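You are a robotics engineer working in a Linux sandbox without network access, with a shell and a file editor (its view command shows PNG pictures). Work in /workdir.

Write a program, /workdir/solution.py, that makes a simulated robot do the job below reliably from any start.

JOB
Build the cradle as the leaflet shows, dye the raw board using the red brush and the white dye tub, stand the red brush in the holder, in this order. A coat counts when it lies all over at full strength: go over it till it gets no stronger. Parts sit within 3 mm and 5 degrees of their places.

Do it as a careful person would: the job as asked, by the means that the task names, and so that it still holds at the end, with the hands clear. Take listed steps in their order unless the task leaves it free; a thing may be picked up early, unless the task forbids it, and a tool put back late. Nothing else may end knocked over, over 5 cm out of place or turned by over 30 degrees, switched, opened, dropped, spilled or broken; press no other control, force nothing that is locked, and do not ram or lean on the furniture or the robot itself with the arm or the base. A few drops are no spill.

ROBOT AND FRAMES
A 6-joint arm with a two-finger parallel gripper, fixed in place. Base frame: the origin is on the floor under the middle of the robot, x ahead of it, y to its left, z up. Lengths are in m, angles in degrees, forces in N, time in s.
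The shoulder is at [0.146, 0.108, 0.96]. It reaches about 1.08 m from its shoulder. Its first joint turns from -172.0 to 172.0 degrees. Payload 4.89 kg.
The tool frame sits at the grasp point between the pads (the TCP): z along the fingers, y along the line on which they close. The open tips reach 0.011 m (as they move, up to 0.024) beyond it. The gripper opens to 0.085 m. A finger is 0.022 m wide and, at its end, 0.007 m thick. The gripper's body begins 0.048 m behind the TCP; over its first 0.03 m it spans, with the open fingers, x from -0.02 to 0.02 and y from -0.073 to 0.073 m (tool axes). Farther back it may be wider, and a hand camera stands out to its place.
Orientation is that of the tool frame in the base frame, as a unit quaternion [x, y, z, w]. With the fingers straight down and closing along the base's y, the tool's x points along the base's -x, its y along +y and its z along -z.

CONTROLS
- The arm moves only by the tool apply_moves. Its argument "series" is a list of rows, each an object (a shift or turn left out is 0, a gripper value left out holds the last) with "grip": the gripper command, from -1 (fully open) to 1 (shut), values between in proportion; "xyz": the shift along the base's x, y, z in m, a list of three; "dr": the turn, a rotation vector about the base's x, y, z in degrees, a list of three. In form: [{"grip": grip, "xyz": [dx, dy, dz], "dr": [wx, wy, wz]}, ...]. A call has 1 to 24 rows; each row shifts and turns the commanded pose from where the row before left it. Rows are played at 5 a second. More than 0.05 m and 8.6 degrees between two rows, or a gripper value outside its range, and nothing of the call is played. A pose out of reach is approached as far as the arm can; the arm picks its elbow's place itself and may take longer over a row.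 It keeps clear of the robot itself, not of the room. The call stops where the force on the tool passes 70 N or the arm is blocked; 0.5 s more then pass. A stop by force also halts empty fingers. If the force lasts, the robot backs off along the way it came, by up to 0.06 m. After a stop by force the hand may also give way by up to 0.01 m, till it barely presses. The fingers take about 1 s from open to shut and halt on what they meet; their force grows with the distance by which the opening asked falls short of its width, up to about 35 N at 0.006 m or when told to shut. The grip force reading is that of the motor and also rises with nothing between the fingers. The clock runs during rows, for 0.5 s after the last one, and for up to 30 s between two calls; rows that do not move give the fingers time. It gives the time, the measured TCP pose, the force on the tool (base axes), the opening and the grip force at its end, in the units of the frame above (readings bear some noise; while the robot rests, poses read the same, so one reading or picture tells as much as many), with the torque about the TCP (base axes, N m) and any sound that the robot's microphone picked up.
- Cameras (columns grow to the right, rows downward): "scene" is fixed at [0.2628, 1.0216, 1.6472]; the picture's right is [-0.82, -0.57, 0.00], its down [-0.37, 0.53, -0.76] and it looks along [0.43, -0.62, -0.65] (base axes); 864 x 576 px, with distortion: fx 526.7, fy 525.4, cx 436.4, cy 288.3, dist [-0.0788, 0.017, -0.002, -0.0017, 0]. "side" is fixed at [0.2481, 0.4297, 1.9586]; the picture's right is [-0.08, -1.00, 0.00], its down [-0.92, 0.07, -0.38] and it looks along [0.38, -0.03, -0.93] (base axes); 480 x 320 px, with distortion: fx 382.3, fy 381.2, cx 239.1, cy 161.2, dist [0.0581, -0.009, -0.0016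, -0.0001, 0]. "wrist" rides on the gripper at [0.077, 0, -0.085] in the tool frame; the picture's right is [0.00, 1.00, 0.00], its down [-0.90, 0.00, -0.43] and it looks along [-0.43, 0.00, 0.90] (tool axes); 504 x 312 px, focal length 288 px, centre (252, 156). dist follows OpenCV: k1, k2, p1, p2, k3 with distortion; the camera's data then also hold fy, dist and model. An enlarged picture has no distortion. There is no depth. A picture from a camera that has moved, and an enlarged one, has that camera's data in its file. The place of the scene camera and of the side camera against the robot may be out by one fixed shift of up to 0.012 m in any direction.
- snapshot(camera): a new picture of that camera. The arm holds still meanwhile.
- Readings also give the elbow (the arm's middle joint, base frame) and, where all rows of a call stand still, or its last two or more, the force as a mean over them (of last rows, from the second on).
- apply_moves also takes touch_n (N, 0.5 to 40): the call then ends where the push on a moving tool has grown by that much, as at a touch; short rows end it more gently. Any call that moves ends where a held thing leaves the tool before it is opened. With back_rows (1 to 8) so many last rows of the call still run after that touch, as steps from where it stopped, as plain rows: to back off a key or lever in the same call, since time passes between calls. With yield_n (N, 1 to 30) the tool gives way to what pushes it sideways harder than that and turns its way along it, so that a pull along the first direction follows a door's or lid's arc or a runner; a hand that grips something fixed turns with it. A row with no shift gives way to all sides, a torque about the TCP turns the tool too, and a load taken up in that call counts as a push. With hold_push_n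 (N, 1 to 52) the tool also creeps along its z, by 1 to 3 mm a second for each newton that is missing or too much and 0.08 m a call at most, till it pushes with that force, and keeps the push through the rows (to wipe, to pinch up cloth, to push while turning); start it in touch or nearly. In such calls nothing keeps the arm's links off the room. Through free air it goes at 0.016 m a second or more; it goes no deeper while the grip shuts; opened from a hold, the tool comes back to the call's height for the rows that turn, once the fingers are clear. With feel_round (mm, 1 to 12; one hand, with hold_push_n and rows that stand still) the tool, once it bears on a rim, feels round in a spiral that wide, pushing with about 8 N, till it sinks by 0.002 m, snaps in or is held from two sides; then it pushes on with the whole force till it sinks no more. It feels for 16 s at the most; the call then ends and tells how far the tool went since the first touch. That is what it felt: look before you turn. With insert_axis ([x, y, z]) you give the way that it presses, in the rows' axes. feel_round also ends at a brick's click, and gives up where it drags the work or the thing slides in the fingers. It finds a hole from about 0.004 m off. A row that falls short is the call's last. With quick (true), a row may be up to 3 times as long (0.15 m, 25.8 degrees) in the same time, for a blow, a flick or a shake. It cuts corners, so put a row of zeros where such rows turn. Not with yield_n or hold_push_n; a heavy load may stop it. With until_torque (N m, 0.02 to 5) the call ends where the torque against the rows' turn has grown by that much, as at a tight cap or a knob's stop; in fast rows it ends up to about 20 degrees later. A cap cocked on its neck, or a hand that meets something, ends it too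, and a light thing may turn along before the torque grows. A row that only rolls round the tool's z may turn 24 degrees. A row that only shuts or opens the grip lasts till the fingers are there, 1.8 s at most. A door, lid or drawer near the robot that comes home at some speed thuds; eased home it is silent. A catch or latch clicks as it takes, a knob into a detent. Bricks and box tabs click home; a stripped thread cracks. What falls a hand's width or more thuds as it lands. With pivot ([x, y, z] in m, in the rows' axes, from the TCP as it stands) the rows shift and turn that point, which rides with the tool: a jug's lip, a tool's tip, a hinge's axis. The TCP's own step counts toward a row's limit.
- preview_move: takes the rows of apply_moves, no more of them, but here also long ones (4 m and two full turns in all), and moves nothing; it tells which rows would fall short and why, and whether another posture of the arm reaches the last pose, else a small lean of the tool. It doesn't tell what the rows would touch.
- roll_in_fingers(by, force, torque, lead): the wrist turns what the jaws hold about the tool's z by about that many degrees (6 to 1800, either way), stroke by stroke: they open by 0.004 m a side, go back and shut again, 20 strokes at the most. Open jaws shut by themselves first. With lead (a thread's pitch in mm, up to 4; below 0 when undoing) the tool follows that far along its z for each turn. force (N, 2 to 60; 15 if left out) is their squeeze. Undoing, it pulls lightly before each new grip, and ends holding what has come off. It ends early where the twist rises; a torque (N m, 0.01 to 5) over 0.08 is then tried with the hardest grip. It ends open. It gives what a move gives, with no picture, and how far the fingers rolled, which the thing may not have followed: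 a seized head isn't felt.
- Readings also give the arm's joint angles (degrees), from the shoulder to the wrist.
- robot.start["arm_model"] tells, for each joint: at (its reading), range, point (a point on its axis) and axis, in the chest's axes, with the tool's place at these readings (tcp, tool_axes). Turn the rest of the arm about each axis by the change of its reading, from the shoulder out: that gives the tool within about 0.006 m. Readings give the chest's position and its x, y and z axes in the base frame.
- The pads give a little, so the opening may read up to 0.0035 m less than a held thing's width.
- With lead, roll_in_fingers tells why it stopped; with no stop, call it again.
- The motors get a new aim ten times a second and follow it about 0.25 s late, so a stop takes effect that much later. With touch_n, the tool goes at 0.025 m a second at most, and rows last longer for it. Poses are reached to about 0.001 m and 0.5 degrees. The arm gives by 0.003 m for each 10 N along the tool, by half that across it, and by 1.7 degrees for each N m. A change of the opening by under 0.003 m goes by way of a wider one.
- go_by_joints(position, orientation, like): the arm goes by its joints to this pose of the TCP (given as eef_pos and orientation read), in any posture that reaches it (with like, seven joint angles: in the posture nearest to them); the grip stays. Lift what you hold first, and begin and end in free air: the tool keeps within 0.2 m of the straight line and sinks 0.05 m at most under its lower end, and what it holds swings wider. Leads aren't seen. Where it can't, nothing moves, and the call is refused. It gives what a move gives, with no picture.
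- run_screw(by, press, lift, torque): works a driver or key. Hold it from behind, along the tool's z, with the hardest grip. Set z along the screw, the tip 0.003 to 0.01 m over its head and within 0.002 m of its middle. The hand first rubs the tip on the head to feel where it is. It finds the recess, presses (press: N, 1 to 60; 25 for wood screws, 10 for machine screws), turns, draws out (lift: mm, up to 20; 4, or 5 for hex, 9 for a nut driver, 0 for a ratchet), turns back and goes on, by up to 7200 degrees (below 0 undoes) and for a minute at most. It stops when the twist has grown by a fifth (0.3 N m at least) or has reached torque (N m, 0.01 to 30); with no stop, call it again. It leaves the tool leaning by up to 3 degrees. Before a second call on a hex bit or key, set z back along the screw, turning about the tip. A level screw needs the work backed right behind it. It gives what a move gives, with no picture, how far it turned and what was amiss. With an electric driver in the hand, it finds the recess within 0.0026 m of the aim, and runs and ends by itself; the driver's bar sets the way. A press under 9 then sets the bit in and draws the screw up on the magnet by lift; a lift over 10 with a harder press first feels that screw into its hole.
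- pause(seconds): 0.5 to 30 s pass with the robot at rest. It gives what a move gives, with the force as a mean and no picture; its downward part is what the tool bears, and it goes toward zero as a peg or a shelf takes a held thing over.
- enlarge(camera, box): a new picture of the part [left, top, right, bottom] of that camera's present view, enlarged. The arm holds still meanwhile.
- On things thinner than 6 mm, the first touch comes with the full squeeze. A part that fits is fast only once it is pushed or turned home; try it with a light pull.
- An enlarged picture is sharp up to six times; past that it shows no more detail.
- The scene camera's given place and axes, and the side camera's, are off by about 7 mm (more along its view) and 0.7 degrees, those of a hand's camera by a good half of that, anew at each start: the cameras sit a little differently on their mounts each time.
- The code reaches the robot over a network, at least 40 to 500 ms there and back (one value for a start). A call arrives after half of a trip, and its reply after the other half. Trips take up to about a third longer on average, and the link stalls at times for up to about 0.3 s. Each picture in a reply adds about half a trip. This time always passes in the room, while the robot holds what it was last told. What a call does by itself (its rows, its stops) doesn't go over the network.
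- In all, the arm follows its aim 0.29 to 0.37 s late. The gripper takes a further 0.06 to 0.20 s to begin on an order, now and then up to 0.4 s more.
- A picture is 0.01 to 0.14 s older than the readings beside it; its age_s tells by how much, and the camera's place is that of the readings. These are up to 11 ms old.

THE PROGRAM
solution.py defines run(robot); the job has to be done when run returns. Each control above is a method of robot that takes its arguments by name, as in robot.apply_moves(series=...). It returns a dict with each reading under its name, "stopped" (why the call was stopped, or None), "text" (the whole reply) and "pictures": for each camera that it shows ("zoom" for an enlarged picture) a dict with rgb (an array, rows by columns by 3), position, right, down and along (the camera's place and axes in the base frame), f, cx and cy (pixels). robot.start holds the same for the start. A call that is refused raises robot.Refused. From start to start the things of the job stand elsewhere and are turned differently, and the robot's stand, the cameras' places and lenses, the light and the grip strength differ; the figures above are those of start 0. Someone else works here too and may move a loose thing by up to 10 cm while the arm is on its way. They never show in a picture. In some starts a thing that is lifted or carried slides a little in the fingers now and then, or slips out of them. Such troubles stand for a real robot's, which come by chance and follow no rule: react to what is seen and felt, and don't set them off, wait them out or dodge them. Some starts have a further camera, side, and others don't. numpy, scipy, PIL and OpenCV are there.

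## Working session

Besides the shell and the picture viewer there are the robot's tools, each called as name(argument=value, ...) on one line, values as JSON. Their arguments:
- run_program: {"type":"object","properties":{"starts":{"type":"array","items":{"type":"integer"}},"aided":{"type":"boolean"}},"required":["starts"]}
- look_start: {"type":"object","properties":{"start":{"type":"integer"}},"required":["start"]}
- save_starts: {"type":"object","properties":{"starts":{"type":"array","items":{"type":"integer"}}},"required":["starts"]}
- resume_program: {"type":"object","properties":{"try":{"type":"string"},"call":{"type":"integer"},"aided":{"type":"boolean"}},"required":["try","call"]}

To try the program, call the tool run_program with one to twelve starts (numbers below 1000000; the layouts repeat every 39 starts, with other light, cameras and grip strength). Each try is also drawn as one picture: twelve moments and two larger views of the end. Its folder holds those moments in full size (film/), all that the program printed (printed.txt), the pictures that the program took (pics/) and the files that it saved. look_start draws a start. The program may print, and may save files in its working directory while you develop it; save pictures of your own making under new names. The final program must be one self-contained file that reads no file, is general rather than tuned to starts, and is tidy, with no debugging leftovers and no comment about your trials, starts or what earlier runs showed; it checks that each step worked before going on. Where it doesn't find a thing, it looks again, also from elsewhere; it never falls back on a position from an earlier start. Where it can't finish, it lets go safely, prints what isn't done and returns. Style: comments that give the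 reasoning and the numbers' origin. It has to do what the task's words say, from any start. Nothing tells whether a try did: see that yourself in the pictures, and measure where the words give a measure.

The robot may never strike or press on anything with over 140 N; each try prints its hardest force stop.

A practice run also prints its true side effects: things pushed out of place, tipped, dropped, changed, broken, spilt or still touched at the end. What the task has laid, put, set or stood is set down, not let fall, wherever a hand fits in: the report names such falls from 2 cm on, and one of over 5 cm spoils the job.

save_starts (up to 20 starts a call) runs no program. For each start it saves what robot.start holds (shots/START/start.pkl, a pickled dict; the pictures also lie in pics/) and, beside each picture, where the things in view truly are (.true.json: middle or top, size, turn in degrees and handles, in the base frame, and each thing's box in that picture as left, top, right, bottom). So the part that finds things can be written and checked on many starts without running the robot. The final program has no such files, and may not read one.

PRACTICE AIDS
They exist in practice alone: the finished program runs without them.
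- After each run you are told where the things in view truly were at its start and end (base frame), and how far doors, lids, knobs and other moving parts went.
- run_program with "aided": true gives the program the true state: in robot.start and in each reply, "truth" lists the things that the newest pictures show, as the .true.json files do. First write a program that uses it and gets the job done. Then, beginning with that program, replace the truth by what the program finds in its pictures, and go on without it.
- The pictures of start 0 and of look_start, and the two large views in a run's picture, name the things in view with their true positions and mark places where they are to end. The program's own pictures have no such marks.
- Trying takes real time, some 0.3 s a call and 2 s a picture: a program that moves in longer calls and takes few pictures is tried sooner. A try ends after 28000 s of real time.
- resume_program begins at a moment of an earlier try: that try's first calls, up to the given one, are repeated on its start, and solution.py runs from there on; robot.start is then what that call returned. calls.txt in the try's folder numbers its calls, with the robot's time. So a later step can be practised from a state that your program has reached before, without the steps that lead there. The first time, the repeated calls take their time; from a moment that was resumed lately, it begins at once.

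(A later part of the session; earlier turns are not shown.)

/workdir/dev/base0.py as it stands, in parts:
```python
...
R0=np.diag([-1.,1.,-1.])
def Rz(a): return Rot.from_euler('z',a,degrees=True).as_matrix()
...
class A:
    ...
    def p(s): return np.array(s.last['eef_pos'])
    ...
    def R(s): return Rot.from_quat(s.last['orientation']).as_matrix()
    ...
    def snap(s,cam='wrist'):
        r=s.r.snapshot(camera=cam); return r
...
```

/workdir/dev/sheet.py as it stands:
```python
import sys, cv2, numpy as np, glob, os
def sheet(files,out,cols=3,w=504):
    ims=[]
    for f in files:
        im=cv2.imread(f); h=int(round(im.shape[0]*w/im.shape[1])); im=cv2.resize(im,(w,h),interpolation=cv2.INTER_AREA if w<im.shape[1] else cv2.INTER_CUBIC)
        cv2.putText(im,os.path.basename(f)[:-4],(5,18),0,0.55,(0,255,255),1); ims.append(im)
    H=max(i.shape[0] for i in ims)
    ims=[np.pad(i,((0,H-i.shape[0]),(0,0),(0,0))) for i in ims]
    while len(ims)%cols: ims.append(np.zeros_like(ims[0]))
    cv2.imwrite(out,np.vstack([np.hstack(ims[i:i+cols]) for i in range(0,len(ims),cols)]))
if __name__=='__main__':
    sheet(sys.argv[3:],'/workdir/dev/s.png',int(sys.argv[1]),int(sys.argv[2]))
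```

View /workdir/dev/s.png

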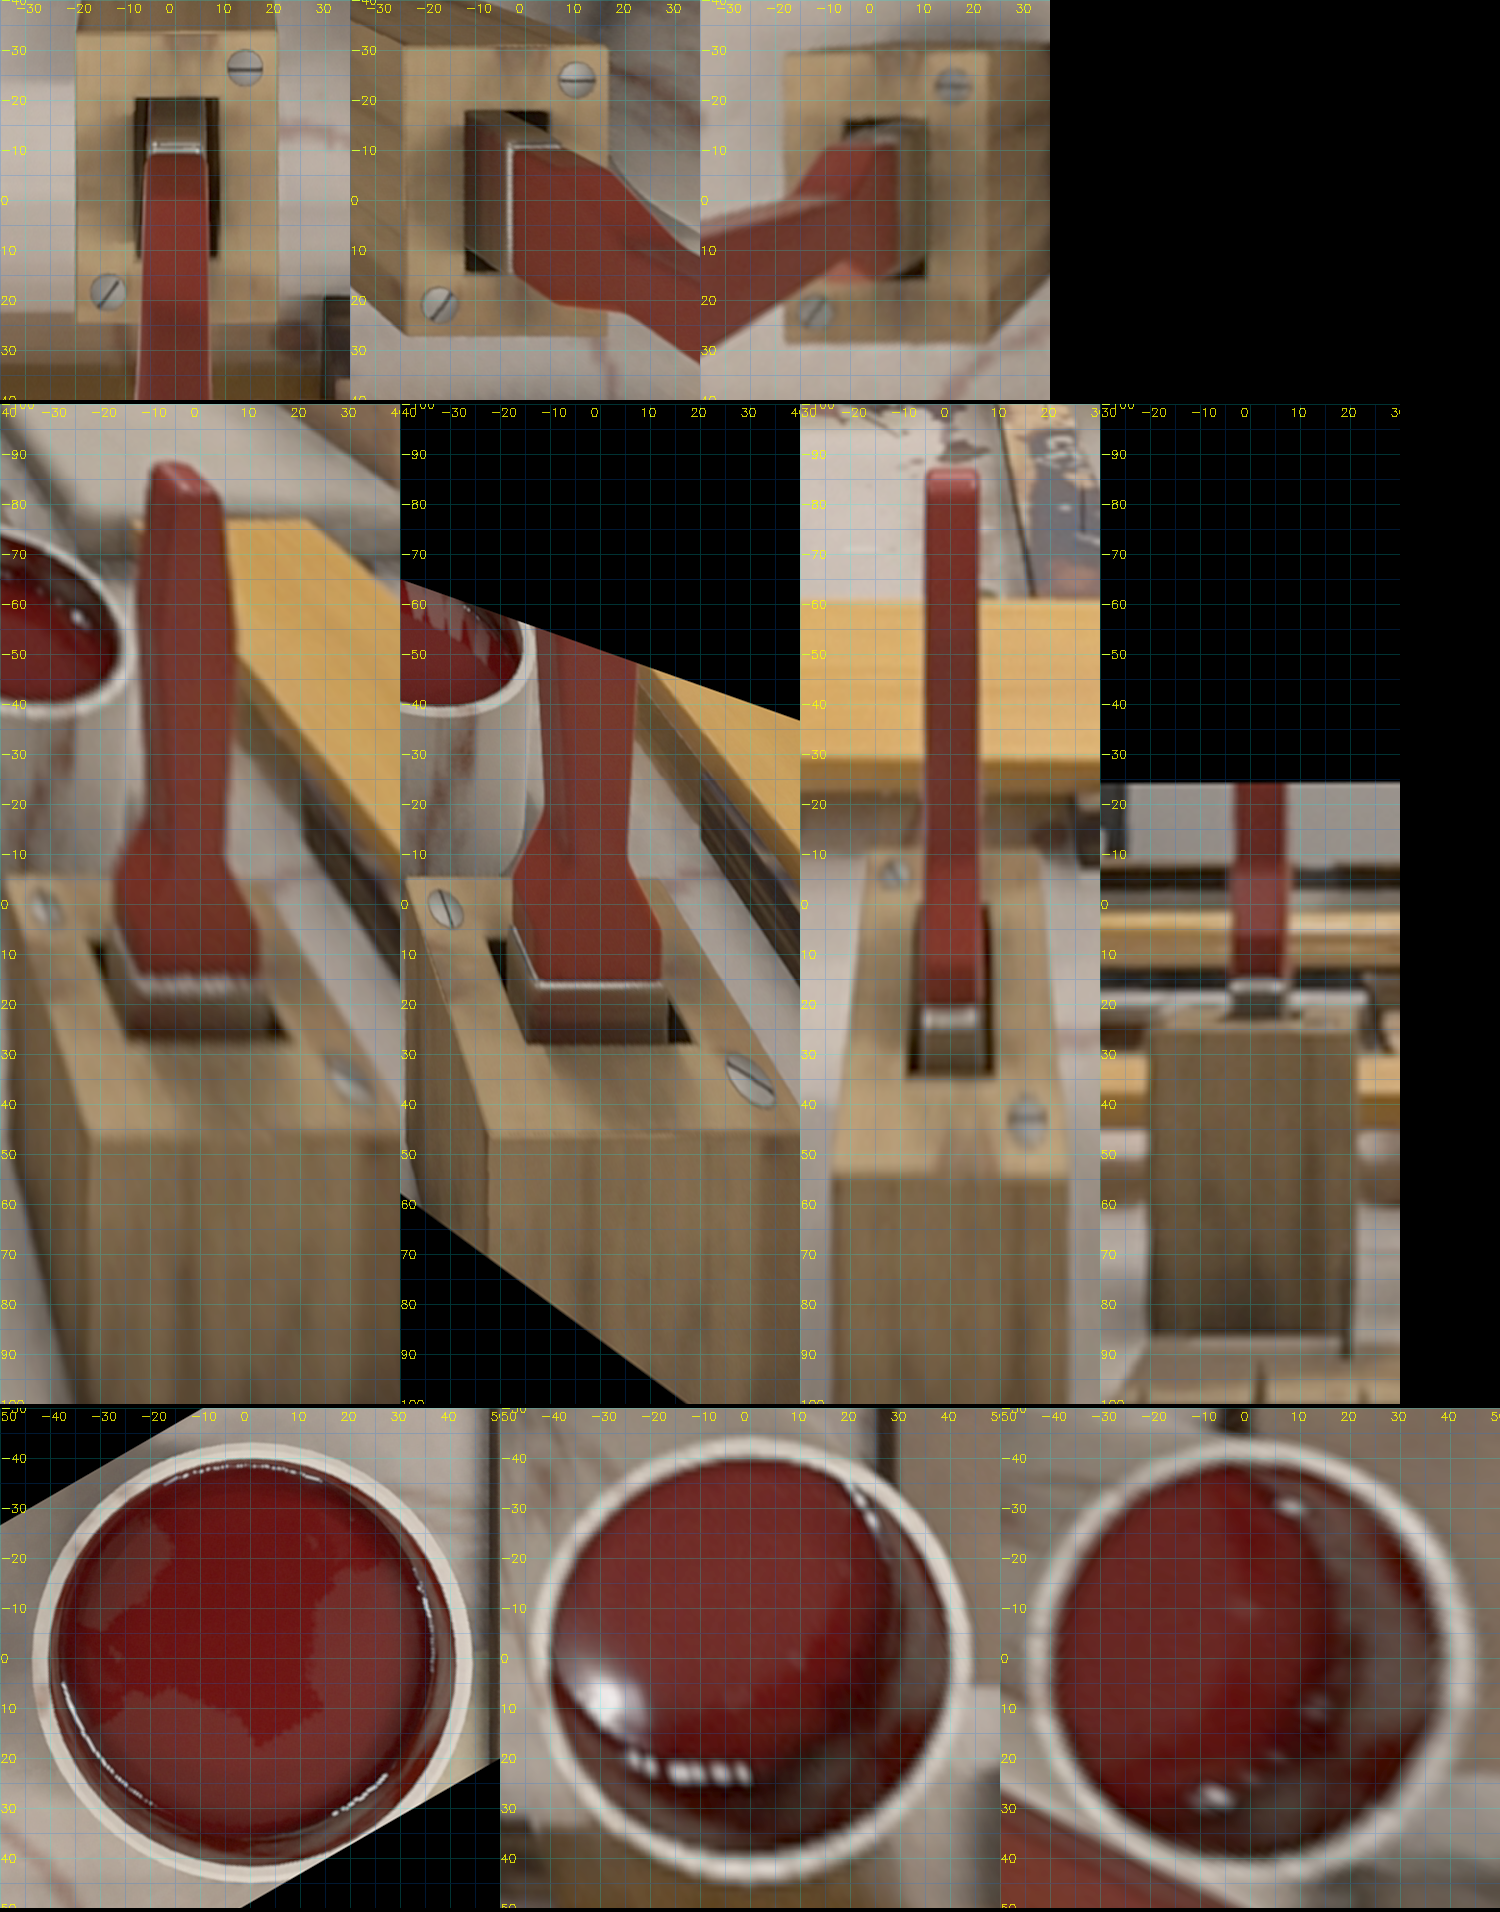

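```bash
cd /workdir; cat dev/base0.py > solution.py; cat >> solution.py <<'EOF'
def run(robot):
    a=A(robot)
    cmd=a.p.copy(); Rc=R0.copy()
    def go(p,R,n=None,tail=1):
        nonlocal cmd,Rc
        d=np.array(p)-cmd; w=Rot.from_matrix(R@Rc.T).as_rotvec(degrees=True)
        n=n or int(max(1,np.ceil(np.linalg.norm(d)/0.04),np.ceil(np.linalg.norm(w)/8)))
        a.last=robot.apply_moves(series=[dict(xyz=list(d/n),dr=list(w/n))]*n+[{}]*tail)
        cmd=np.array(p); Rc=R
        print(n,np.round(d*1000,1),'meas-cmd',np.round((a.p-cmd)*1000,1),np.round(Rot.from_matrix(a.R@Rc.T).as_rotvec(degrees=True),2),a.last['clock'])
    rng=np.random.default_rng(0)
    for i in range(6):
        go(np.array([0.65,0.25,1.0])+rng.uniform(-.05,.05,3),Rz(rng.uniform(-40,40))@R0)
        go(cmd,Rc,1,2)
    T=np.array([0.7,0.29,0.95]); RT=Rz(90)@R0
    go(T,RT)
    print('fine')
    for i in range(12):
        e=T-a.p; print('   target err',np.round(e*1000,1),np.round(Rot.from_matrix(RT@a.R.T).as_rotvec(degrees=True),2))
        go(cmd+e,RT@a.R.T@Rc,1,0)
    print('down')
    for i in range(10):
        go(cmd+[0,0,-0.003],Rc,1,0)
    print('sideways')
    for i in range(10):
        go(cmd+[0,0.0005,0],Rc,1,0)
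    for i in range(10):
        go(cmd-[0,0.0005,0],Rc,1,0)
    for g in (-0.5,0,0.2,0.5,0.8,1):
        a.last=robot.apply_moves(series=[dict(grip=g)]); print(g,a.last['gripper_width'],a.last['grasp_force'],a.last['clock'])
        a.snap()
EOF
```

```text
(no output)
```

run_program(starts=[0], aided=true)

```text
start 0: the program ran to its end; ended at 73 s after 67 calls; force stops 0; side effects: none; picture: runs/006_start0/film.png
truly, at the start (base frame, m): notched bearer middle [0.573, 0.597, 0.812], turned 92.0 degrees; short nail bar middle [0.613, 0.009, 0.818], turned 0.0 degrees; notched bearer middle [0.67, 0.578, 0.812], turned -86.0 degrees; short nail bar middle [0.667, 0.042, 0.818], turned 1.0 degrees; raw board middle [0.615, 0.274, 0.808], turned -95.0 degrees; red brush middle [0.778, -0.015, 0.886], turned -90.0 degrees; white dye tub middle [0.777, 0.097, 0.828], turned -91.0 degrees; holder top [0.778, -0.015, 0.804], turned -90.0 degrees
truly, at the end (base frame, m): notched bearer middle [0.573, 0.597, 0.812], turned 92.0 degrees; short nail bar middle [0.613, 0.009, 0.818], turned 0.0 degrees; notched bearer middle [0.67, 0.578, 0.812], turned -86.0 degrees; short nail bar middle [0.667, 0.042, 0.818], turned 1.0 degrees; raw board middle [0.615, 0.274, 0.808], turned -95.0 degrees; red brush middle [0.778, -0.015, 0.886], turned -90.0 degrees; white dye tub middle [0.777, 0.097, 0.828], turned -91.0 degrees; holder top [0.778, -0.015, 0.804], turned -90.0 degrees; nail cradle leaflet middle [0.781, 0.65, 0.947], turned -90.0 degrees; small pigeonhole drawer middle [1.09, 0.298, 0.857], turned -1.0 degrees; paper-wrapped board middle [1.052, 0.512, 0.815], turned -90.0 degrees; dyed maple slat middle [0.91, -0.095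, 0.828], turned -90.0 degrees
.32 -0.16] 32.5
   target err [0.5 1.  0.3] [-0.   -0.16  0.32]
1 [0.5 1.  0.3] meas-cmd [-0.1 -0.6 -0.1] [ 0.32 -0.    0.  ] 33.4
   target err [-0.3  0.3 -0.7] [-0.32  0.32 -0.16]
1 [-0.3  0.3 -0.7] meas-cmd [-0.4  0.   0.7] [-0.16 -0.16  0.16] 34.4
   target err [ 0.3 -0.6 -0.8] [ 0.49  0.16 -0.16]
1 [ 0.3 -0.6 -0.8] meas-cmd [-0.3  0.4  0.4] [-0.16 -0.   -0.16] 35.3
down
1 [ 0.  0. -3.] meas-cmd [0.2 1.  1.6] [-0.16 -0.   -0.16] 36.2
1 [ 0.  0. -3.] meas-cmd [0.2 1.2 0.4] [-0.16 -0.   -0.16] 37.1
1 [ 0.  0. -3.] meas-cmd [0.2 0.9 1.3] [-0.16 -0.   -0.16] 38.1
1 [ 0.  0. -3.] meas-cmd [0.4 1.2 0.6] [-0.16 -0.   -0.16] 39.0
1 [ 0.  0. -3.] meas-cmd [ 0.1 -0.3  1. ] [-0.16 -0.   -0.16] 40.0
1 [ 0.  0. -3.] meas-cmd [-0.1 -0.3  0.9] [-0.16 -0.   -0.16] 40.9
1 [ 0.  0. -3.] meas-cmd [-0.1 -0.5  0.8] [-0.16 -0.   -0.16] 41.8
1 [ 0.  0. -3.] meas-cmd [0.4 0.9 0.2] [-0.16 -0.   -0.16] 42.7
1 [ 0.  0. -3.] meas-cmd [0.3 0.9 0.2] [-0.16 -0.   -0.16] 43.7
1 [ 0.  0. -3.] meas-cmd [-0.9  0.4  0.8] [-0.16 -0.   -0.16] 44.6
sideways
1 [0.  0.5 0. ] meas-cmd [-0.5  1.1  1. ] [-0.16 -0.   -0.16] 45.6
1 [0.  0.5 0. ] meas-cmd [-1.1  1.3  0. ] [-0.16 -0.   -0.16] 46.6
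1 [0.  0.5 0. ] meas-cmd [ 0.2  0.6 -0.1] [-0.16 -0.   -0.16] 47.5
1 [0.  0.5 0. ] meas-cmd [0.  0.2 0. ] [-0.16 -0.   -0.16] 48.5
1 [0.  0.5 0. ] meas-cmd [-0.5  0.3  1.2] [-0.16 -0.   -0.16] 49.4
1 [0.  0.5 0. ] meas-cmd [-0.5 -0.2  1.2] [-0.16 -0.   -0.16] 50.3
1 [0.  0.5 0. ] meas-cmd [-0.5 -0.7  1.2] [-0.16 -0.   -0.16] 51.2
1 [0.  0.5 0. ] meas-cmd [-0.3  0.2  1.3] [-0.16 -0.   -0.16] 52.2
1 [0.  0.5 0. ] meas-cmd [-0.8  0.6  1.3] [-0.16 -0.   -0.16] 53.1
1 [0.  0.5 0. ] meas-cmd [-0.1  0.7  0.2] [-0.16 -0.   -0.16] 54.0
1 [ 0.  -0.5  0. ] meas-cmd [-0.2  1.2  0.2] [-0.16 -0.   -0.16] 54.9
1 [ 0.  -0.5  0. ] meas-cmd [0.4 0.6 0.4] [-0.16 -0.   -0.16] 55.9
1 [ 0.  -0.5  0. ] meas-cmd [0.3 0.3 0. ] [-0.16 -0.   -0.16] 56.8
1 [ 0.  -0.5  0. ] meas-cmd [0.3 0.7 0. ] [-0.16 -0.   -0.16] 57.8
1 [ 0.  -0.5  0. ] meas-cmd [0.3 1.3 0. ] [-0.16 -0.   -0.16] 58.7
1 [ 0.  -0.5  0. ] meas-cmd [0.3 1.8 0. ] [-0.16 -0.   -0.16] 59.6
1 [ 0.  -0.5  0. ] meas-cmd [1.  1.2 0.3] [-0.16 -0.   -0.16] 60.5
1 [ 0.  -0.5  0. ] meas-cmd [0.1 1.1 1. ] [-0.16 -0.   -0.16] 61.5
1 [ 0.  -0.5  0. ] meas-cmd [-0.9  1.   1.2] [-0.16 -0.   -0.16] 62.4
1 [ 0.  -0.5  0. ] meas-cmd [-0.3  0.7  1.2] [-0.16 -0.   -0.16] 63.3
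-0.5 0.0643 0.1 64.8
0 0.0424 0.1 66.5
0.2 0.0343 0.1 68.0
0.5 0.0214 0.1 69.6
0.8 0.0087 0.1 71.1
1 0.0 28.7 72.4
```

```bash
cd /workdir; d=$(ls -d runs/* | tail -1); cat $d/printed.txt;  python3 dev/sheet.py 3 504 $(ls $d/pics/*.png | grep -v 000_)
```

```text
13 [ 201.6  375.8 -288.6] meas-cmd [-0.4  2.3 -0.3] [-0.15 -0.07  0.03] 3.6
1 [0. 0. 0.] meas-cmd [-0.2  2.  -0.1] [-0.15 -0.07  0.03] 4.9
8 [17.6 64.3 56.6] meas-cmd [-0.7 -0.8  0.7] [ 0.15 -0.21  0.06] 7.4
1 [0. 0. 0.] meas-cmd [-0.7 -0.8  0.7] [ 0.15 -0.21 -0.06] 8.8
8 [-27.    2.2  20.9] meas-cmd [-0.6  0.2  0.5] [-0.04 -0.11 -0.1 ] 11.3
1 [0. 0. 0.] meas-cmd [-0.5  0.2  0.4] [-0.04 -0.11  0.01] 12.6
3 [ 31.4 -90.1  -8.6] meas-cmd [-1.4 -0.1  0.7] [ 0.11 -0.03 -0.4 ] 14.2
1 [0. 0. 0.] meas-cmd [-1.5  0.1  0.7] [ 0.11 -0.03 -0.4 ] 15.6
3 [  0.6  50.8 -43. ] meas-cmd [0.3 0.2 1.4] [ 0.    0.   -0.35] 17.1
1 [0. 0. 0.] meas-cmd [0.3 0.1 1.5] [ 0.    0.   -0.35] 18.4
3 [-83.5 -41.7  37.1] meas-cmd [ 1.4 -0.2  0.6] [-0.01  0.11 -0.18] 19.9
1 [0. 0. 0.] meas-cmd [ 1.3 -0.2  0.8] [ 0.11  0.01 -0.07] 21.2
10 [ 97.2  77.6 -67.1] meas-cmd [0.7 0.  2.2] [-0.08  0.08 -0.16] 24.1
fine
   target err [-0.7  0.  -2.2] [ 0.08 -0.08  0.16]
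1 [-0.7  0.  -2.2] meas-cmd [-0.1  0.1  0.8] [-0.08  0.24  0.  ] 25.1
   target err [ 0.8 -0.1  1.4] [-0.   -0.16 -0.16]
1 [ 0.8 -0.1  1.4] meas-cmd [ 0.1 -0.1  1. ] [ 0.24 -0.08 -0.32] 26.0
   target err [-0.2  0.2 -0.2] [-0.32  0.32  0.32]
1 [-0.2  0.2 -0.2] meas-cmd [0.  0.4 0.9] [ 0.24  0.08 -0.16] 26.9
   target err [ 0.1 -0.5  0.1] [-0.   -0.16 -0.16]
1 [ 0.1 -0.5  0.1] meas-cmd [-0.1  0.9  0.7] [ 0.24  0.24 -0.  ] 27.9
   target err [ 0.1 -0.5  0.2] [-0.   -0.16 -0.16]
1 [ 0.1 -0.5  0.2] meas-cmd [0.5 0.6 0.4] [-0.32  0.16  0.16] 28.8
   target err [-0.6  0.3  0.3] [ 0.57  0.08 -0.16]
1 [-0.6  0.3  0.3] meas-cmd [-0.3  0.6  0.1] [ 0.   -0.16 -0.16] 29.7
   target err [0.8 0.  0.3] [-0.32  0.32  0.32]
1 [0.8 0.  0.3] meas-cmd [0.3 0.2 1. ] [ 0. -0.  0.] 30.7
   target err [-0.6  0.4 -0.9] [-0.   -0.16 -0.16]
1 [-0.6  0.4 -0.9] meas-cmd [ 0.1  0.7 -0.5] [0.   0.16 0.16] 31.6
   target err [ 0.2 -0.5  1.5] [-0.   -0.16 -0.16]
1 [ 0.2 -0.5  1.5] meas-cmd [-0.4 -0.3 -0.8] [ 0.    0.32 -0.16] 32.5
   target err [0.5 1.  0.3] [-0.   -0.16  0.32]
1 [0.5 1.  0.3] meas-cmd [-0.1 -0.6 -0.1] [ 0.32 -0.    0.  ] 33.4
   target err [-0.3  0.3 -0.7] [-0.32  0.32 -0.16]
1 [-0.3  0.3 -0.7] meas-cmd [-0.4  0.   0.7] [-0.16 -0.16  0.16] 34.4
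   target err [ 0.3 -0.6 -0.8] [ 0.49  0.16 -0.16]
1 [ 0.3 -0.6 -0.8] meas-cmd [-0.3  0.4  0.4] [-0.16 -0.   -0.16] 35.3
down
1 [ 0.  0. -3.] meas-cmd [0.2 1.  1.6] [-0.16 -0.   -0.16] 36.2
1 [ 0.  0. -3.] meas-cmd [0.2 1.2 0.4] [-0.16 -0.   -0.16] 37.1
1 [ 0.  0. -3.] meas-cmd [0.2 0.9 1.3] [-0.16 -0.   -0.16] 38.1
1 [ 0.  0. -3.] meas-cmd [0.4 1.2 0.6] [-0.16 -0.   -0.16] 39.0
1 [ 0.  0. -3.] meas-cmd [ 0.1 -0.3  1. ] [-0.16 -0.   -0.16] 40.0
1 [ 0.  0. -3.] meas-cmd [-0.1 -0.3  0.9] [-0.16 -0.   -0.16] 40.9
1 [ 0.  0. -3.] meas-cmd [-0.1 -0.5  0.8] [-0.16 -0.   -0.16] 41.8
1 [ 0.  0. -3.] meas-cmd [0.4 0.9 0.2] [-0.16 -0.   -0.16] 42.7
1 [ 0.  0. -3.] meas-cmd [0.3 0.9 0.2] [-0.16 -0.   -0.16] 43.7
1 [ 0.  0. -3.] meas-cmd [-0.9  0.4  0.8] [-0.16 -0.   -0.16] 44.6
sideways
1 [0.  0.5 0. ] meas-cmd [-0.5  1.1  1. ] [-0.16 -0.   -0.16] 45.6
1 [0.  0.5 0. ] meas-cmd [-1.1  1.3  0. ] [-0.16 -0.   -0.16] 46.6
1 [0.  0.5 0. ] meas-cmd [ 0.2  0.6 -0.1] [-0.16 -0.   -0.16] 47.5
1 [0.  0.5 0. ] meas-cmd [0.  0.2 0. ] [-0.16 -0.   -0.16] 48.5
1 [0.  0.5 0. ] meas-cmd [-0.5  0.3  1.2] [-0.16 -0.   -0.16] 49.4
1 [0.  0.5 0. ] meas-cmd [-0.5 -0.2  1.2] [-0.16 -0.   -0.16] 50.3
1 [0.  0.5 0. ] meas-cmd [-0.5 -0.7  1.2] [-0.16 -0.   -0.16] 51.2
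1 [0.  0.5 0. ] meas-cmd [-0.3  0.2  1.3] [-0.16 -0.   -0.16] 52.2
1 [0.  0.5 0. ] meas-cmd [-0.8  0.6  1.3] [-0.16 -0.   -0.16] 53.1
1 [0.  0.5 0. ] meas-cmd [-0.1  0.7  0.2] [-0.16 -0.   -0.16] 54.0
1 [ 0.  -0.5  0. ] meas-cmd [-0.2  1.2  0.2] [-0.16 -0.   -0.16] 54.9
1 [ 0.  -0.5  0. ] meas-cmd [0.4 0.6 0.4] [-0.16 -0.   -0.16] 55.9
1 [ 0.  -0.5  0. ] meas-cmd [0.3 0.3 0. ] [-0.16 -0.   -0.16] 56.8
1 [ 0.  -0.5  0. ] meas-cmd [0.3 0.7 0. ] [-0.16 -0.   -0.16] 57.8
1 [ 0.  -0.5  0. ] meas-cmd [0.3 1.3 0. ] [-0.16 -0.   -0.16] 58.7
1 [ 0.  -0.5  0. ] meas-cmd [0.3 1.8 0. ] [-0.16 -0.   -0.16] 59.6
1 [ 0.  -0.5  0. ] meas-cmd [1.  1.2 0.3] [-0.16 -0.   -0.16] 60.5
1 [ 0.  -0.5  0. ] meas-cmd [0.1 1.1 1. ] [-0.16 -0.   -0.16] 61.5
1 [ 0.  -0.5  0. ] meas-cmd [-0.9  1.   1.2] [-0.16 -0.   -0.16] 62.4
1 [ 0.  -0.5  0. ] meas-cmd [-0.3  0.7  1.2] [-0.16 -0.   -0.16] 63.3
-0.5 0.0643 0.1 64.8
0 0.0424 0.1 66.5
0.2 0.0343 0.1 68.0
0.5 0.0214 0.1 69.6
0.8 0.0087 0.1 71.1
1 0.0 28.7 72.4
```

View /workdir/dev/s.png

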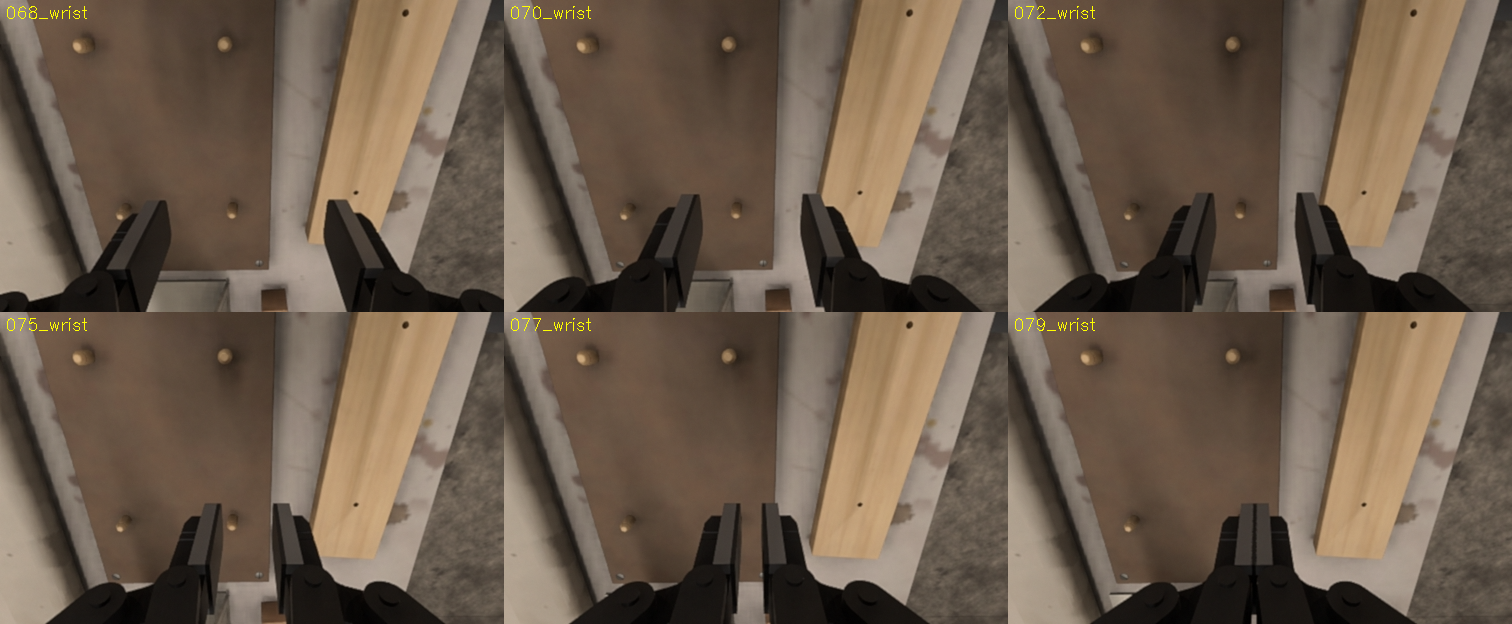

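```bash
cd /workdir; cat > dev/base1.py <<'EOF'
import numpy as np, pickle, time
from scipy.spatial.transform import Rotation as Rot
R0=np.diag([-1.,1.,-1.])
def Rz(a): return Rot.from_euler('z',a,degrees=True).as_matrix()
def Ry(a): return Rot.from_euler('y',a,degrees=True).as_matrix()
def Rx(a): return Rot.from_euler('x',a,degrees=True).as_matrix()
def tip(w): return 0.024-(0.05715-np.sqrt(0.05715**2-(w/2-0.0055)**2))
class A:
    def __init__(s,robot):
        s.r=robot; s.last=robot.start; s.sync()
    def sync(s): s.c=s.p.copy(); s.Rc=s.R
    @property
    def p(s): return np.array(s.last['eef_pos'])
    @property
    def R(s): return Rot.from_quat(s.last['orientation']).as_matrix()
    def go(s,p,R=None,step=0.045,say=None,tail=0,**kw):
        R=s.Rc if R is None else R
        d=np.array(p)-s.c
        w=Rot.from_matrix(R@s.Rc.T).as_rotvec(degrees=True)
        n=int(max(1,np.ceil(np.linalg.norm(d)/step),np.ceil(np.linalg.norm(w)/8)))
        rows=[dict(xyz=list(map(float,d/n)),dr=list(map(float,w/n))) for _ in range(n)]+[{}]*tail
        s.c=np.array(p,float); s.Rc=R
        for i in range(0,len(rows),24):
            s.last=s.r.apply_moves(series=rows[i:i+24],**kw)
            if s.last['stopped']: print('stopped',s.last['stopped']); s.sync(); break
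        if say: s.say(say)
        return s.last
    def say(s,t): print(t,s.last['eef_pos'],'F',s.last['ft_force'],s.last['ft_torque'],'w',s.last['gripper_width'],s.last['grasp_force'],'t',s.last['clock'],s.last.get('sound',''))
    def grip(s,w):
        s.last=s.r.apply_moves(series=[dict(grip=float(np.clip(1-w/0.0425,-1,1)))]); s.say('grip')
    def snap(s,cam='wrist'):
        r=s.r.snapshot(camera=cam); return r
    def zoom(s,P,half,cam='scene'):
        c=s.r.start['pictures'].get(cam) or CAMS[cam]
        q=np.array(P)-c['position']; u=c['f']*(q@c['right'])/(q@c['along'])+c['cx']; v=c['f']*(q@c['down'])/(q@c['along'])+c['cy']
        h=half*c['f']/(q@c['along'])
        return s.r.enlarge(camera=cam,box=[int(u-h),int(v-h/1.5),int(u+h),int(v+h/1.5)])
    def truth(s,cam='side'):
        t=s.snap(cam)['truth']
        for x in t: print('    ',x)
        return t
CAMS={'scene':dict(position=np.array([0.2628, 1.0216, 1.6472]),right=np.array([-0.8208, -0.5713, 0.0]),down=np.array([-0.3718, 0.5343, -0.7591]),along=np.array([0.4337, -0.6231, -0.6509]),f=526.7,cx=436.4,cy=288.3),
'side':dict(position=np.array([0.2481, 0.4297, 1.9586]),right=np.array([-0.0772, -0.997, 0.0]),down=np.array([-0.9235, 0.0715, -0.3769]),along=np.array([0.3758, -0.0291, -0.9263]),f=382.3,cx=239.1,cy=161.2)}
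PL=np.array([0.7556,0.291])
EOF
cat dev/base1.py > solution.py; cat >> solution.py <<'EOF'
def run(robot):
    a=A(robot)
    def pp(xy,yaw,w,gxy,gyaw,gz,lift=0.93):
        z=0.803+tip(w)
        a.go([*xy,1.0],Rz(yaw)@R0); a.grip(w+0.014)
        a.go([*xy,z+0.03]); a.go([*xy,z],step=0.01,say='down'); a.grip(0); a.snap()
        a.go([*xy,lift],say='up',tail=2); a.snap()
        a.go([*gxy,lift],Rz(gyaw)@R0)
        zz=z+gz-0.8
        a.go([*gxy,zz+0.02],say='over'); a.snap()
        a.go([*gxy,zz-0.004],step=0.002,touch_n=6,say='touch'); print('   above seat',a.p[2]-zz); print(a.last['text'])
        a.last=robot.apply_moves(series=[{}]*3); a.say('still')
        a.snap()
        a.grip(w+0.014)
        a.go([*a.c[:2],1.0]); a.snap()
    a.go([0.55,0.4,1.1])
    pp((0.67,0.578),94,0.024,PL+[0.042,0],90,0.806)
    pp((0.573,0.597),92,0.024,PL-[0.042,0],90,0.806)
    a.truth()
    pp((0.613,0.009),90,0.030,PL+[0,0.095],0,0.817)
    pp((0.667,0.042),91,0.030,PL-[0,0.095],0,0.817)
    a.truth()
    pp((0.615,0.274),85,0.056,PL,90,0.853)
    a.go([0.55,0.1,1.1],R0)
    a.truth()
    a.zoom([*PL,0.84],0.2)
EOF
```

```text
(no output)
```

run_program(starts=[0], aided=true)

```text
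start 0: the program ran to its end; ended at 119 s after 91 calls; force stops 0; side effects: none; picture: runs/007_start0/film.png
truly, at the start (base frame, m): notched bearer middle [0.573, 0.597, 0.812], turned 92.0 degrees; short nail bar middle [0.613, 0.009, 0.818], turned 0.0 degrees; notched bearer middle [0.67, 0.578, 0.812], turned -86.0 degrees; short nail bar middle [0.667, 0.042, 0.818], turned 1.0 degrees; raw board middle [0.615, 0.274, 0.808], turned -95.0 degrees; red brush middle [0.778, -0.015, 0.886], turned -90.0 degrees; white dye tub middle [0.777, 0.097, 0.828], turned -91.0 degrees; holder top [0.778, -0.015, 0.804], turned -90.0 degrees
truly, at the end (base frame, m): notched bearer middle [0.713, 0.29, 0.821], turned 90.0 degrees; short nail bar middle [0.755, 0.386, 0.838], turned -90.0 degrees; notched bearer middle [0.797, 0.29, 0.821], turned -90.0 degrees; short nail bar middle [0.754, 0.195, 0.838], turned -90.0 degrees; raw board middle [0.754, 0.29, 0.864], turned -90.0 degrees; red brush middle [0.778, -0.015, 0.886], turned -90.0 degrees; white dye tub middle [0.777, 0.097, 0.828], turned -91.0 degrees; holder top [0.778, -0.015, 0.804], turned -90.0 degrees
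2, 0.3] [0.0, 0.01, -0.02] w 0.0701 0.0 t 101.1 
grip [0.6142, 0.2749, 0.8236] F [0.7, 0.0, 0.0] [0.17, 0.02, -0.02] w 0.056 34.5 t 103.3 
up [0.6142, 0.2774, 0.9292] F [0.4, -0.4, -1.8] [0.04, 0.0, 0.0] w 0.056 34.6 t 105.1 
over [0.7562, 0.2939, 0.8951] F [-0.2, 0.3, -1.7] [0.03, -0.03, 0.0] w 0.056 34.2 t 107.8 
stopped stopped in row 13: the force on the tool changed by as much as was asked; the commanded pose now lies on the row's line, as far along as the tool got
touch [0.7542, 0.2915, 0.8796] F [0.4, 0.1, 0.9] [-0.03, -0.07, -0.04] w 0.056 34.5 t 111.0 
   above seat 0.004215511328271249
clock: 111.0
eef_pos: [0.7542, 0.2915, 0.8796]
orientation: [-0.707, 0.708, 0.002, -0.001]
ft_force: [0.4, 0.1, 0.9]
ft_torque: [-0.03, -0.07, -0.04]
gripper_width: 0.056
grasp_force: 34.5
joint angles: [12.5, 41.6, 0.0, 71.8, 113.1, 89.9, -77.4]
elbow: [0.334, 0.0667, 1.2808]
joints allow a turn about the tool's z of: [250.0, -90.0]
chest position: [0.0, -0.0, 0.9601]
chest axes: [[1.0, 0.0, 0.0], [0.0, 1.0, 0.0], [0.0, 0.0, 1.0]]
stopped in row 13: the force on the tool changed by as much as was asked; the commanded pose now lies on the row's line, as far along as the tool got
still [0.7542, 0.2915, 0.8796] F [0.7, -0.2, 0.4] [-0.02, -0.06, 0.01] w 0.056 34.2 t 112.3 
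grip [0.7534, 0.2908, 0.8795] F [-0.4, 0.3, 1.0] [0.03, 0.0, -0.02] w 0.0705 0.1 t 113.6 
     {'name': 'notched bearer', 'centre': [0.713, 0.29, 0.821], 'size': [0.25, 0.024, 0.024], 'yaw': 90.0, 'tilt': 0, 'foot_top_z': [0.809, 0.833]}
     {'name': 'short nail bar', 'centre': [0.755, 0.386, 0.838], 'size': [0.03, 0.136, 0.036], 'yaw': -90.0, 'tilt': 0, 'foot_top_z': [0.82, 0.856]}
     {'name': 'notched bearer', 'centre': [0.797, 0.29, 0.821], 'size': [0.25, 0.024, 0.024], 'yaw': -90.0, 'tilt': 0, 'foot_top_z': [0.809, 0.833]}
     {'name': 'short nail bar', 'centre': [0.754, 0.195, 0.838], 'size': [0.03, 0.136, 0.036], 'yaw': -90.0, 'tilt': 0, 'foot_top_z': [0.82, 0.856]}
     {'name': 'raw board', 'centre': [0.754, 0.29, 0.864], 'size': [0.224, 0.056, 0.017], 'yaw': -90.0, 'tilt': 0, 'foot_top_z': [0.856, 0.873]}
     {'name': 'red brush', 'centre': [0.778, -0.015, 0.886], 'size': [0.012, 0.028, 0.165], 'yaw': -90.0, 'tilt': 0, 'foot_top_z': [0.804, 0.969]}
     {'name': 'white dye tub', 'centre': [0.777, 0.097, 0.828], 'size': [0.088, 0.086, 0.056], 'yaw': -91.0, 'tilt': 0, 'foot_top_z': [0.8, 0.856]}
     {'name': 'holder', 'top': [0.778, -0.015, 0.804], 'size': [0.017, 0.033], 'yaw': -90.0}
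```

```bash
cd /workdir; d=$(ls -d runs/* | tail -1); grep -v -E "^(chest|elbow|joint|ft_|gripper_w|grasp_f|orient|eef|clock)" $d/printed.txt | cut -c1-200;  python3 dev/sheet.py 5 380 $(ls $d/pics/*.png | grep -v -E "000_|side")
```

```text
grip [0.6724, 0.577, 1.0015] F [0.2, 0.3, 0.3] [0.02, 0.0, 0.0] w 0.0384 0.0 t 10.0 
down [0.6711, 0.5787, 0.8274] F [0.6, 0.4, -0.4] [-0.03, 0.01, -0.02] w 0.0384 0.0 t 13.1 
grip [0.6711, 0.5787, 0.8276] F [-0.2, -0.6, 0.7] [0.09, -0.01, 0.0] w 0.024 35.4 t 14.4 
up [0.6696, 0.5776, 0.9312] F [1.0, 0.1, -0.7] [-0.01, 0.02, -0.01] w 0.024 35.1 t 16.3 
over [0.7968, 0.2913, 0.8548] F [-0.7, 0.5, -1.1] [0.0, 0.01, 0.03] w 0.024 35.0 t 21.4 
stopped stopped in row 13: the force on the tool changed by as much as was asked; the commanded pose now lies on the row's line, as far along as the tool got
touch [0.7973, 0.2899, 0.8365] F [0.8, 1.1, 0.6] [-0.21, 0.02, 0.02] w 0.024 35.1 t 24.7 
   above seat 0.003870844493775616
stopped in row 13: the force on the tool changed by as much as was asked; the commanded pose now lies on the row's line, as far along as the tool got
still [0.7973, 0.2899, 0.8367] F [1.2, 1.5, 0.6] [-0.2, 0.0, 0.06] w 0.024 34.9 t 26.1 
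grip [0.7973, 0.2898, 0.8367] F [-0.2, 0.1, -0.6] [-0.01, -0.01, 0.0] w 0.038 0.0 t 27.5 
grip [0.5762, 0.5944, 0.9992] F [1.2, -0.1, -0.2] [0.0, -0.01, 0.02] w 0.0379 0.0 t 32.6 
down [0.5752, 0.5975, 0.8274] F [0.9, 0.9, -0.3] [-0.03, -0.02, -0.03] w 0.0382 0.1 t 35.7 
grip [0.5751, 0.5976, 0.8276] F [-0.2, -0.8, -0.4] [0.08, 0.06, 0.06] w 0.0239 35.0 t 37.1 
up [0.5758, 0.5966, 0.9268] F [0.4, -0.2, -0.3] [-0.02, -0.02, 0.01] w 0.0239 35.2 t 39.0 
over [0.714, 0.2906, 0.8517] F [-0.7, -0.3, 0.0] [-0.02, -0.02, 0.01] w 0.0239 34.4 t 42.7 
stopped stopped in row 6: the force on the tool changed by as much as was asked; the commanded pose now lies on the row's line, as far along as the tool got
touch [0.7143, 0.2915, 0.846] F [-1.3, 0.5, -1.2] [0.0, 0.04, -0.03] w 0.0239 34.7 t 44.6 
   above seat 0.013370844493775569
stopped in row 6: the force on the tool changed by as much as was asked; the commanded pose now lies on the row's line, as far along as the tool got
still [0.7145, 0.2916, 0.8461] F [-1.7, -0.6, 0.4] [0.01, 0.09, 0.02] w 0.0239 34.3 t 46.0 
grip [0.7152, 0.2922, 0.846] F [-1.1, 0.2, 1.0] [-0.04, -0.01, -0.03] w 0.0378 0.0 t 47.5 
     {'name': 'notched bearer', 'centre': [0.713, 0.29, 0.821], 'size': [0.25, 0.024, 0.024], 'yaw': 90.0, 'tilt': 0, 'foot_top_z': [0.809, 0.833]}
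     {'name': 'short nail bar', 'centre': [0.613, 0.009, 0.818], 'size': [0.03, 0.136, 0.036], 'yaw': 0.0, 'tilt': 0, 'foot_top_z': [0.8, 0.836]}
     {'name': 'notched bearer', 'centre': [0.797, 0.289, 0.821], 'size': [0.25, 0.024, 0.024], 'yaw': -90.0, 'tilt': 0, 'foot_top_z': [0.809, 0.833]}
     {'name': 'short nail bar', 'centre': [0.667, 0.042, 0.818], 'size': [0.03, 0.136, 0.036], 'yaw': 1.0, 'tilt': 0, 'foot_top_z': [0.8, 0.836]}
     {'name': 'raw board', 'centre': [0.615, 0.274, 0.808], 'size': [0.224, 0.056, 0.017], 'yaw': -95.0, 'tilt': 0, 'foot_top_z': [0.8, 0.817]}
     {'name': 'red brush', 'centre': [0.778, -0.015, 0.886], 'size': [0.012, 0.028, 0.165], 'yaw': -90.0, 'tilt': 0, 'foot_top_z': [0.804, 0.969]}
     {'name': 'white dye tub', 'centre': [0.777, 0.097, 0.828], 'size': [0.088, 0.086, 0.056], 'yaw': -91.0, 'tilt': 0, 'foot_top_z': [0.8, 0.856]}
     {'name': 'holder', 'top': [0.778, -0.015, 0.804], 'size': [0.017, 0.033], 'yaw': -90.0}
     {'name': 'small pigeonhole drawer', 'centre': [1.09, 0.298, 0.857], 'size': [0.16, 0.2, 0.053], 'yaw': -1.0, 'tilt': 0, 'foot_top_z': [0.831, 0.884]}
     {'name': 'nail cradle leaflet', 'centre': [0.937, 0.645, 0.89], 'size': [0.42, 0.121, 0.295], 'yaw': -89.0, 'tilt': 78, 'foot_top_z': [0.8, 0.981]}
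     {'name': 'paper-wrapped board', 'centre': [1.052, 0.512, 0.815], 'size': [0.646, 0.4, 0.031], 'yaw': -90.0, 'tilt': 0, 'foot_top_z': [0.8, 0.831]}
     {'name': 'small framed panel', 'centre': [1.13, 0.425, 0.892], 'size': [0.278, 0.22, 0.017], 'yaw': -94.0, 'tilt': 0, 'foot_top_z': [0.884, 0.901]}
grip [0.6148, 0.0085, 1.0029] F [-0.8, 0.3, -0.3] [0.01, -0.02, 0.02] w 0.0438 0.1 t 52.8 
down [0.6146, 0.0095, 0.8274] F [0.7, 0.2, 0.1] [0.01, 0.05, 0.0] w 0.0438 0.0 t 55.8 
grip [0.6146, 0.0094, 0.8276] F [0.5, 0.1, 0.0] [0.02, -0.01, -0.01] w 0.0302 35.2 t 57.3 
up [0.6127, 0.0085, 0.9302] F [0.4, 0.7, -1.1] [0.0, 0.04, 0.03] w 0.0302 34.7 t 59.2 
over [0.7567, 0.3885, 0.8648] F [0.0, 0.3, 0.6] [0.0, -0.01, 0.0] w 0.0302 35.1 t 63.8 
stopped stopped in row 10: the force on the tool changed by as much as was asked; the commanded pose now lies on the row's line, as far along as the tool got
touch [0.7573, 0.3854, 0.8525] F [-0.3, 0.2, -0.6] [0.02, -0.02, 0.0] w 0.0302 34.5 t 66.6 
   above seat 0.00929511999835353
stopped in row 10: the force on the tool changed by as much as was asked; the commanded pose now lies on the row's line, as far along as the tool got
still [0.7569, 0.3857, 0.8525] F [0.3, -2.0, -0.3] [-0.03, -0.02, -0.1] w 0.0302 34.8 t 68.0 
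grip [0.7569, 0.3856, 0.8524] F [1.2, -0.7, 0.2] [0.0, 0.02, -0.05] w 0.0442 0.1 t 69.5 
grip [0.6648, 0.0433, 1.0008] F [-0.9, -0.6, -0.1] [0.02, 0.03, 0.01] w 0.0442 0.1 t 75.3 
down [0.6648, 0.0435, 0.8255] F [0.7, 0.3, 0.0] [0.01, 0.01, 0.02] w 0.0442 0.0 t 78.3 
grip [0.6648, 0.0434, 0.8257] F [-0.2, 0.3, 1.1] [0.0, 0.02, 0.05] w 0.0301 35.1 t 79.8 
up [0.6655, 0.0431, 0.9313] F [-0.1, -0.6, -0.1] [-0.01, 0.03, 0.02] w 0.0301 34.7 t 81.7 
over [0.7542, 0.199, 0.8623] F [-0.5, 0.2, -0.9] [-0.02, 0.04, 0.02] w 0.0301 35.5 t 86.1 
stopped stopped in row 11: the force on the tool changed by as much as was asked; the commanded pose now lies on the row's line, as far along as the tool got
touch [0.7558, 0.1957, 0.8489] F [1.9, -1.0, -0.8] [-0.08, -0.03, 0.02] w 0.0301 35.0 t 89.2 
   above seat 0.005695119998353482
stopped in row 11: the force on the tool changed by as much as was asked; the commanded pose now lies on the row's line, as far along as the tool got
still [0.7558, 0.1957, 0.8489] F [1.6, -1.8, -0.3] [-0.06, -0.07, 0.02] w 0.0301 35.4 t 90.5 
grip [0.7554, 0.1966, 0.8489] F [0.2, -0.1, 0.3] [-0.03, 0.03, 0.03] w 0.0439 0.1 t 92.0 
     {'name': 'notched bearer', 'centre': [0.713, 0.29, 0.821], 'size': [0.25, 0.024, 0.024], 'yaw': 90.0, 'tilt': 0, 'foot_top_z': [0.809, 0.833]}
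     {'name': 'short nail bar', 'centre': [0.755, 0.386, 0.838], 'size': [0.03, 0.136, 0.036], 'yaw': -90.0, 'tilt': 0, 'foot_top_z': [0.82, 0.856]}
     {'name': 'notched bearer', 'centre': [0.797, 0.29, 0.821], 'size': [0.25, 0.024, 0.024], 'yaw': -90.0, 'tilt': 0, 'foot_top_z': [0.809, 0.833]}
     {'name': 'short nail bar', 'centre': [0.754, 0.196, 0.838], 'size': [0.03, 0.136, 0.036], 'yaw': -90.0, 'tilt': 0, 'foot_top_z': [0.82, 0.856]}
     {'name': 'raw board', 'centre': [0.615, 0.274, 0.808], 'size': [0.224, 0.056, 0.017], 'yaw': -95.0, 'tilt': 0, 'foot_top_z': [0.8, 0.817]}
     {'name': 'red brush', 'centre': [0.778, -0.015, 0.886], 'size': [0.012, 0.028, 0.165], 'yaw': -90.0, 'tilt': 0, 'foot_top_z': [0.804, 0.969]}
     {'name': 'white dye tub', 'centre': [0.777, 0.097, 0.828], 'size': [0.088, 0.086, 0.056], 'yaw': -91.0, 'tilt': 0, 'foot_top_z': [0.8, 0.856]}
     {'name': 'holder', 'top': [0.778, -0.015, 0.804], 'size': [0.017, 0.033], 'yaw': -90.0}
     {'name': 'dyed maple slat', 'centre': [0.91, -0.095, 0.828], 'size': [0.54, 0.08, 0.012], 'yaw': -90.0, 'tilt': 0, 'foot_top_z': [0.822, 0.834]}
     {'name': 'small pigeonhole drawer', 'centre': [1.09, 0.298, 0.857], 'size': [0.16, 0.2, 0.053], 'yaw': -1.0, 'tilt': 0, 'foot_top_z': [0.831, 0.884]}
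     {'name': 'small framed panel', 'centre': [1.13, 0.425, 0.892], 'size': [0.278, 0.22, 0.017], 'yaw': -94.0, 'tilt': 0, 'foot_top_z': [0.884, 0.901]}
grip [0.6135, 0.2747, 0.9997] F [-0.4, 0.8, 1.1] [0.01, -0.01, 0.01] w 0.0701 0.0 t 98.0 
down [0.614, 0.275, 0.8232] F [-0.7, -0.2, 0.3] [0.0, 0.01, -0.02] w 0.0701 0.0 t 101.1 
grip [0.6142, 0.2749, 0.8236] F [0.7, 0.0, 0.0] [0.17, 0.02, -0.02] w 0.056 34.5 t 103.3 
up [0.6142, 0.2774, 0.9292] F [0.4, -0.4, -1.8] [0.04, 0.0, 0.0] w 0.056 34.6 t 105.1 
over [0.7562, 0.2939, 0.8951] F [-0.2, 0.3, -1.7] [0.03, -0.03, 0.0] w 0.056 34.2 t 107.8 
stopped stopped in row 13: the force on the tool changed by as much as was asked; the commanded pose now lies on the row's line, as far along as the tool got
touch [0.7542, 0.2915, 0.8796] F [0.4, 0.1, 0.9] [-0.03, -0.07, -0.04] w 0.056 34.5 t 111.0 
   above seat 0.004215511328271249
stopped in row 13: the force on the tool changed by as much as was asked; the commanded pose now lies on the row's line, as far along as the tool got
still [0.7542, 0.2915, 0.8796] F [0.7, -0.2, 0.4] [-0.02, -0.06, 0.01] w 0.056 34.2 t 112.3 
grip [0.7534, 0.2908, 0.8795] F [-0.4, 0.3, 1.0] [0.03, 0.0, -0.02] w 0.0705 0.1 t 113.6 
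     {'name': 'notched bearer', 'centre': [0.713, 0.29, 0.821], 'size': [0.25, 0.024, 0.024], 'yaw': 90.0, 'tilt': 0, 'foot_top_z': [0.809, 0.833]}
     {'name': 'short nail bar', 'centre': [0.755, 0.386, 0.838], 'size': [0.03, 0.136, 0.036], 'yaw': -90.0, 'tilt': 0, 'foot_top_z': [0.82, 0.856]}
     {'name': 'notched bearer', 'centre': [0.797, 0.29, 0.821], 'size': [0.25, 0.024, 0.024], 'yaw': -90.0, 'tilt': 0, 'foot_top_z': [0.809, 0.833]}
     {'name': 'short nail bar', 'centre': [0.754, 0.195, 0.838], 'size': [0.03, 0.136, 0.036], 'yaw': -90.0, 'tilt': 0, 'foot_top_z': [0.82, 0.856]}
     {'name': 'raw board', 'centre': [0.754, 0.29, 0.864], 'size': [0.224, 0.056, 0.017], 'yaw': -90.0, 'tilt': 0, 'foot_top_z': [0.856, 0.873]}
     {'name': 'red brush', 'centre': [0.778, -0.015, 0.886], 'size': [0.012, 0.028, 0.165], 'yaw': -90.0, 'tilt': 0, 'foot_top_z': [0.804, 0.969]}
     {'name': 'white dye tub', 'centre': [0.777, 0.097, 0.828], 'size': [0.088, 0.086, 0.056], 'yaw': -91.0, 'tilt': 0, 'foot_top_z': [0.8, 0.856]}
     {'name': 'holder', 'top': [0.778, -0.015, 0.804], 'size': [0.017, 0.033], 'yaw': -90.0}
```

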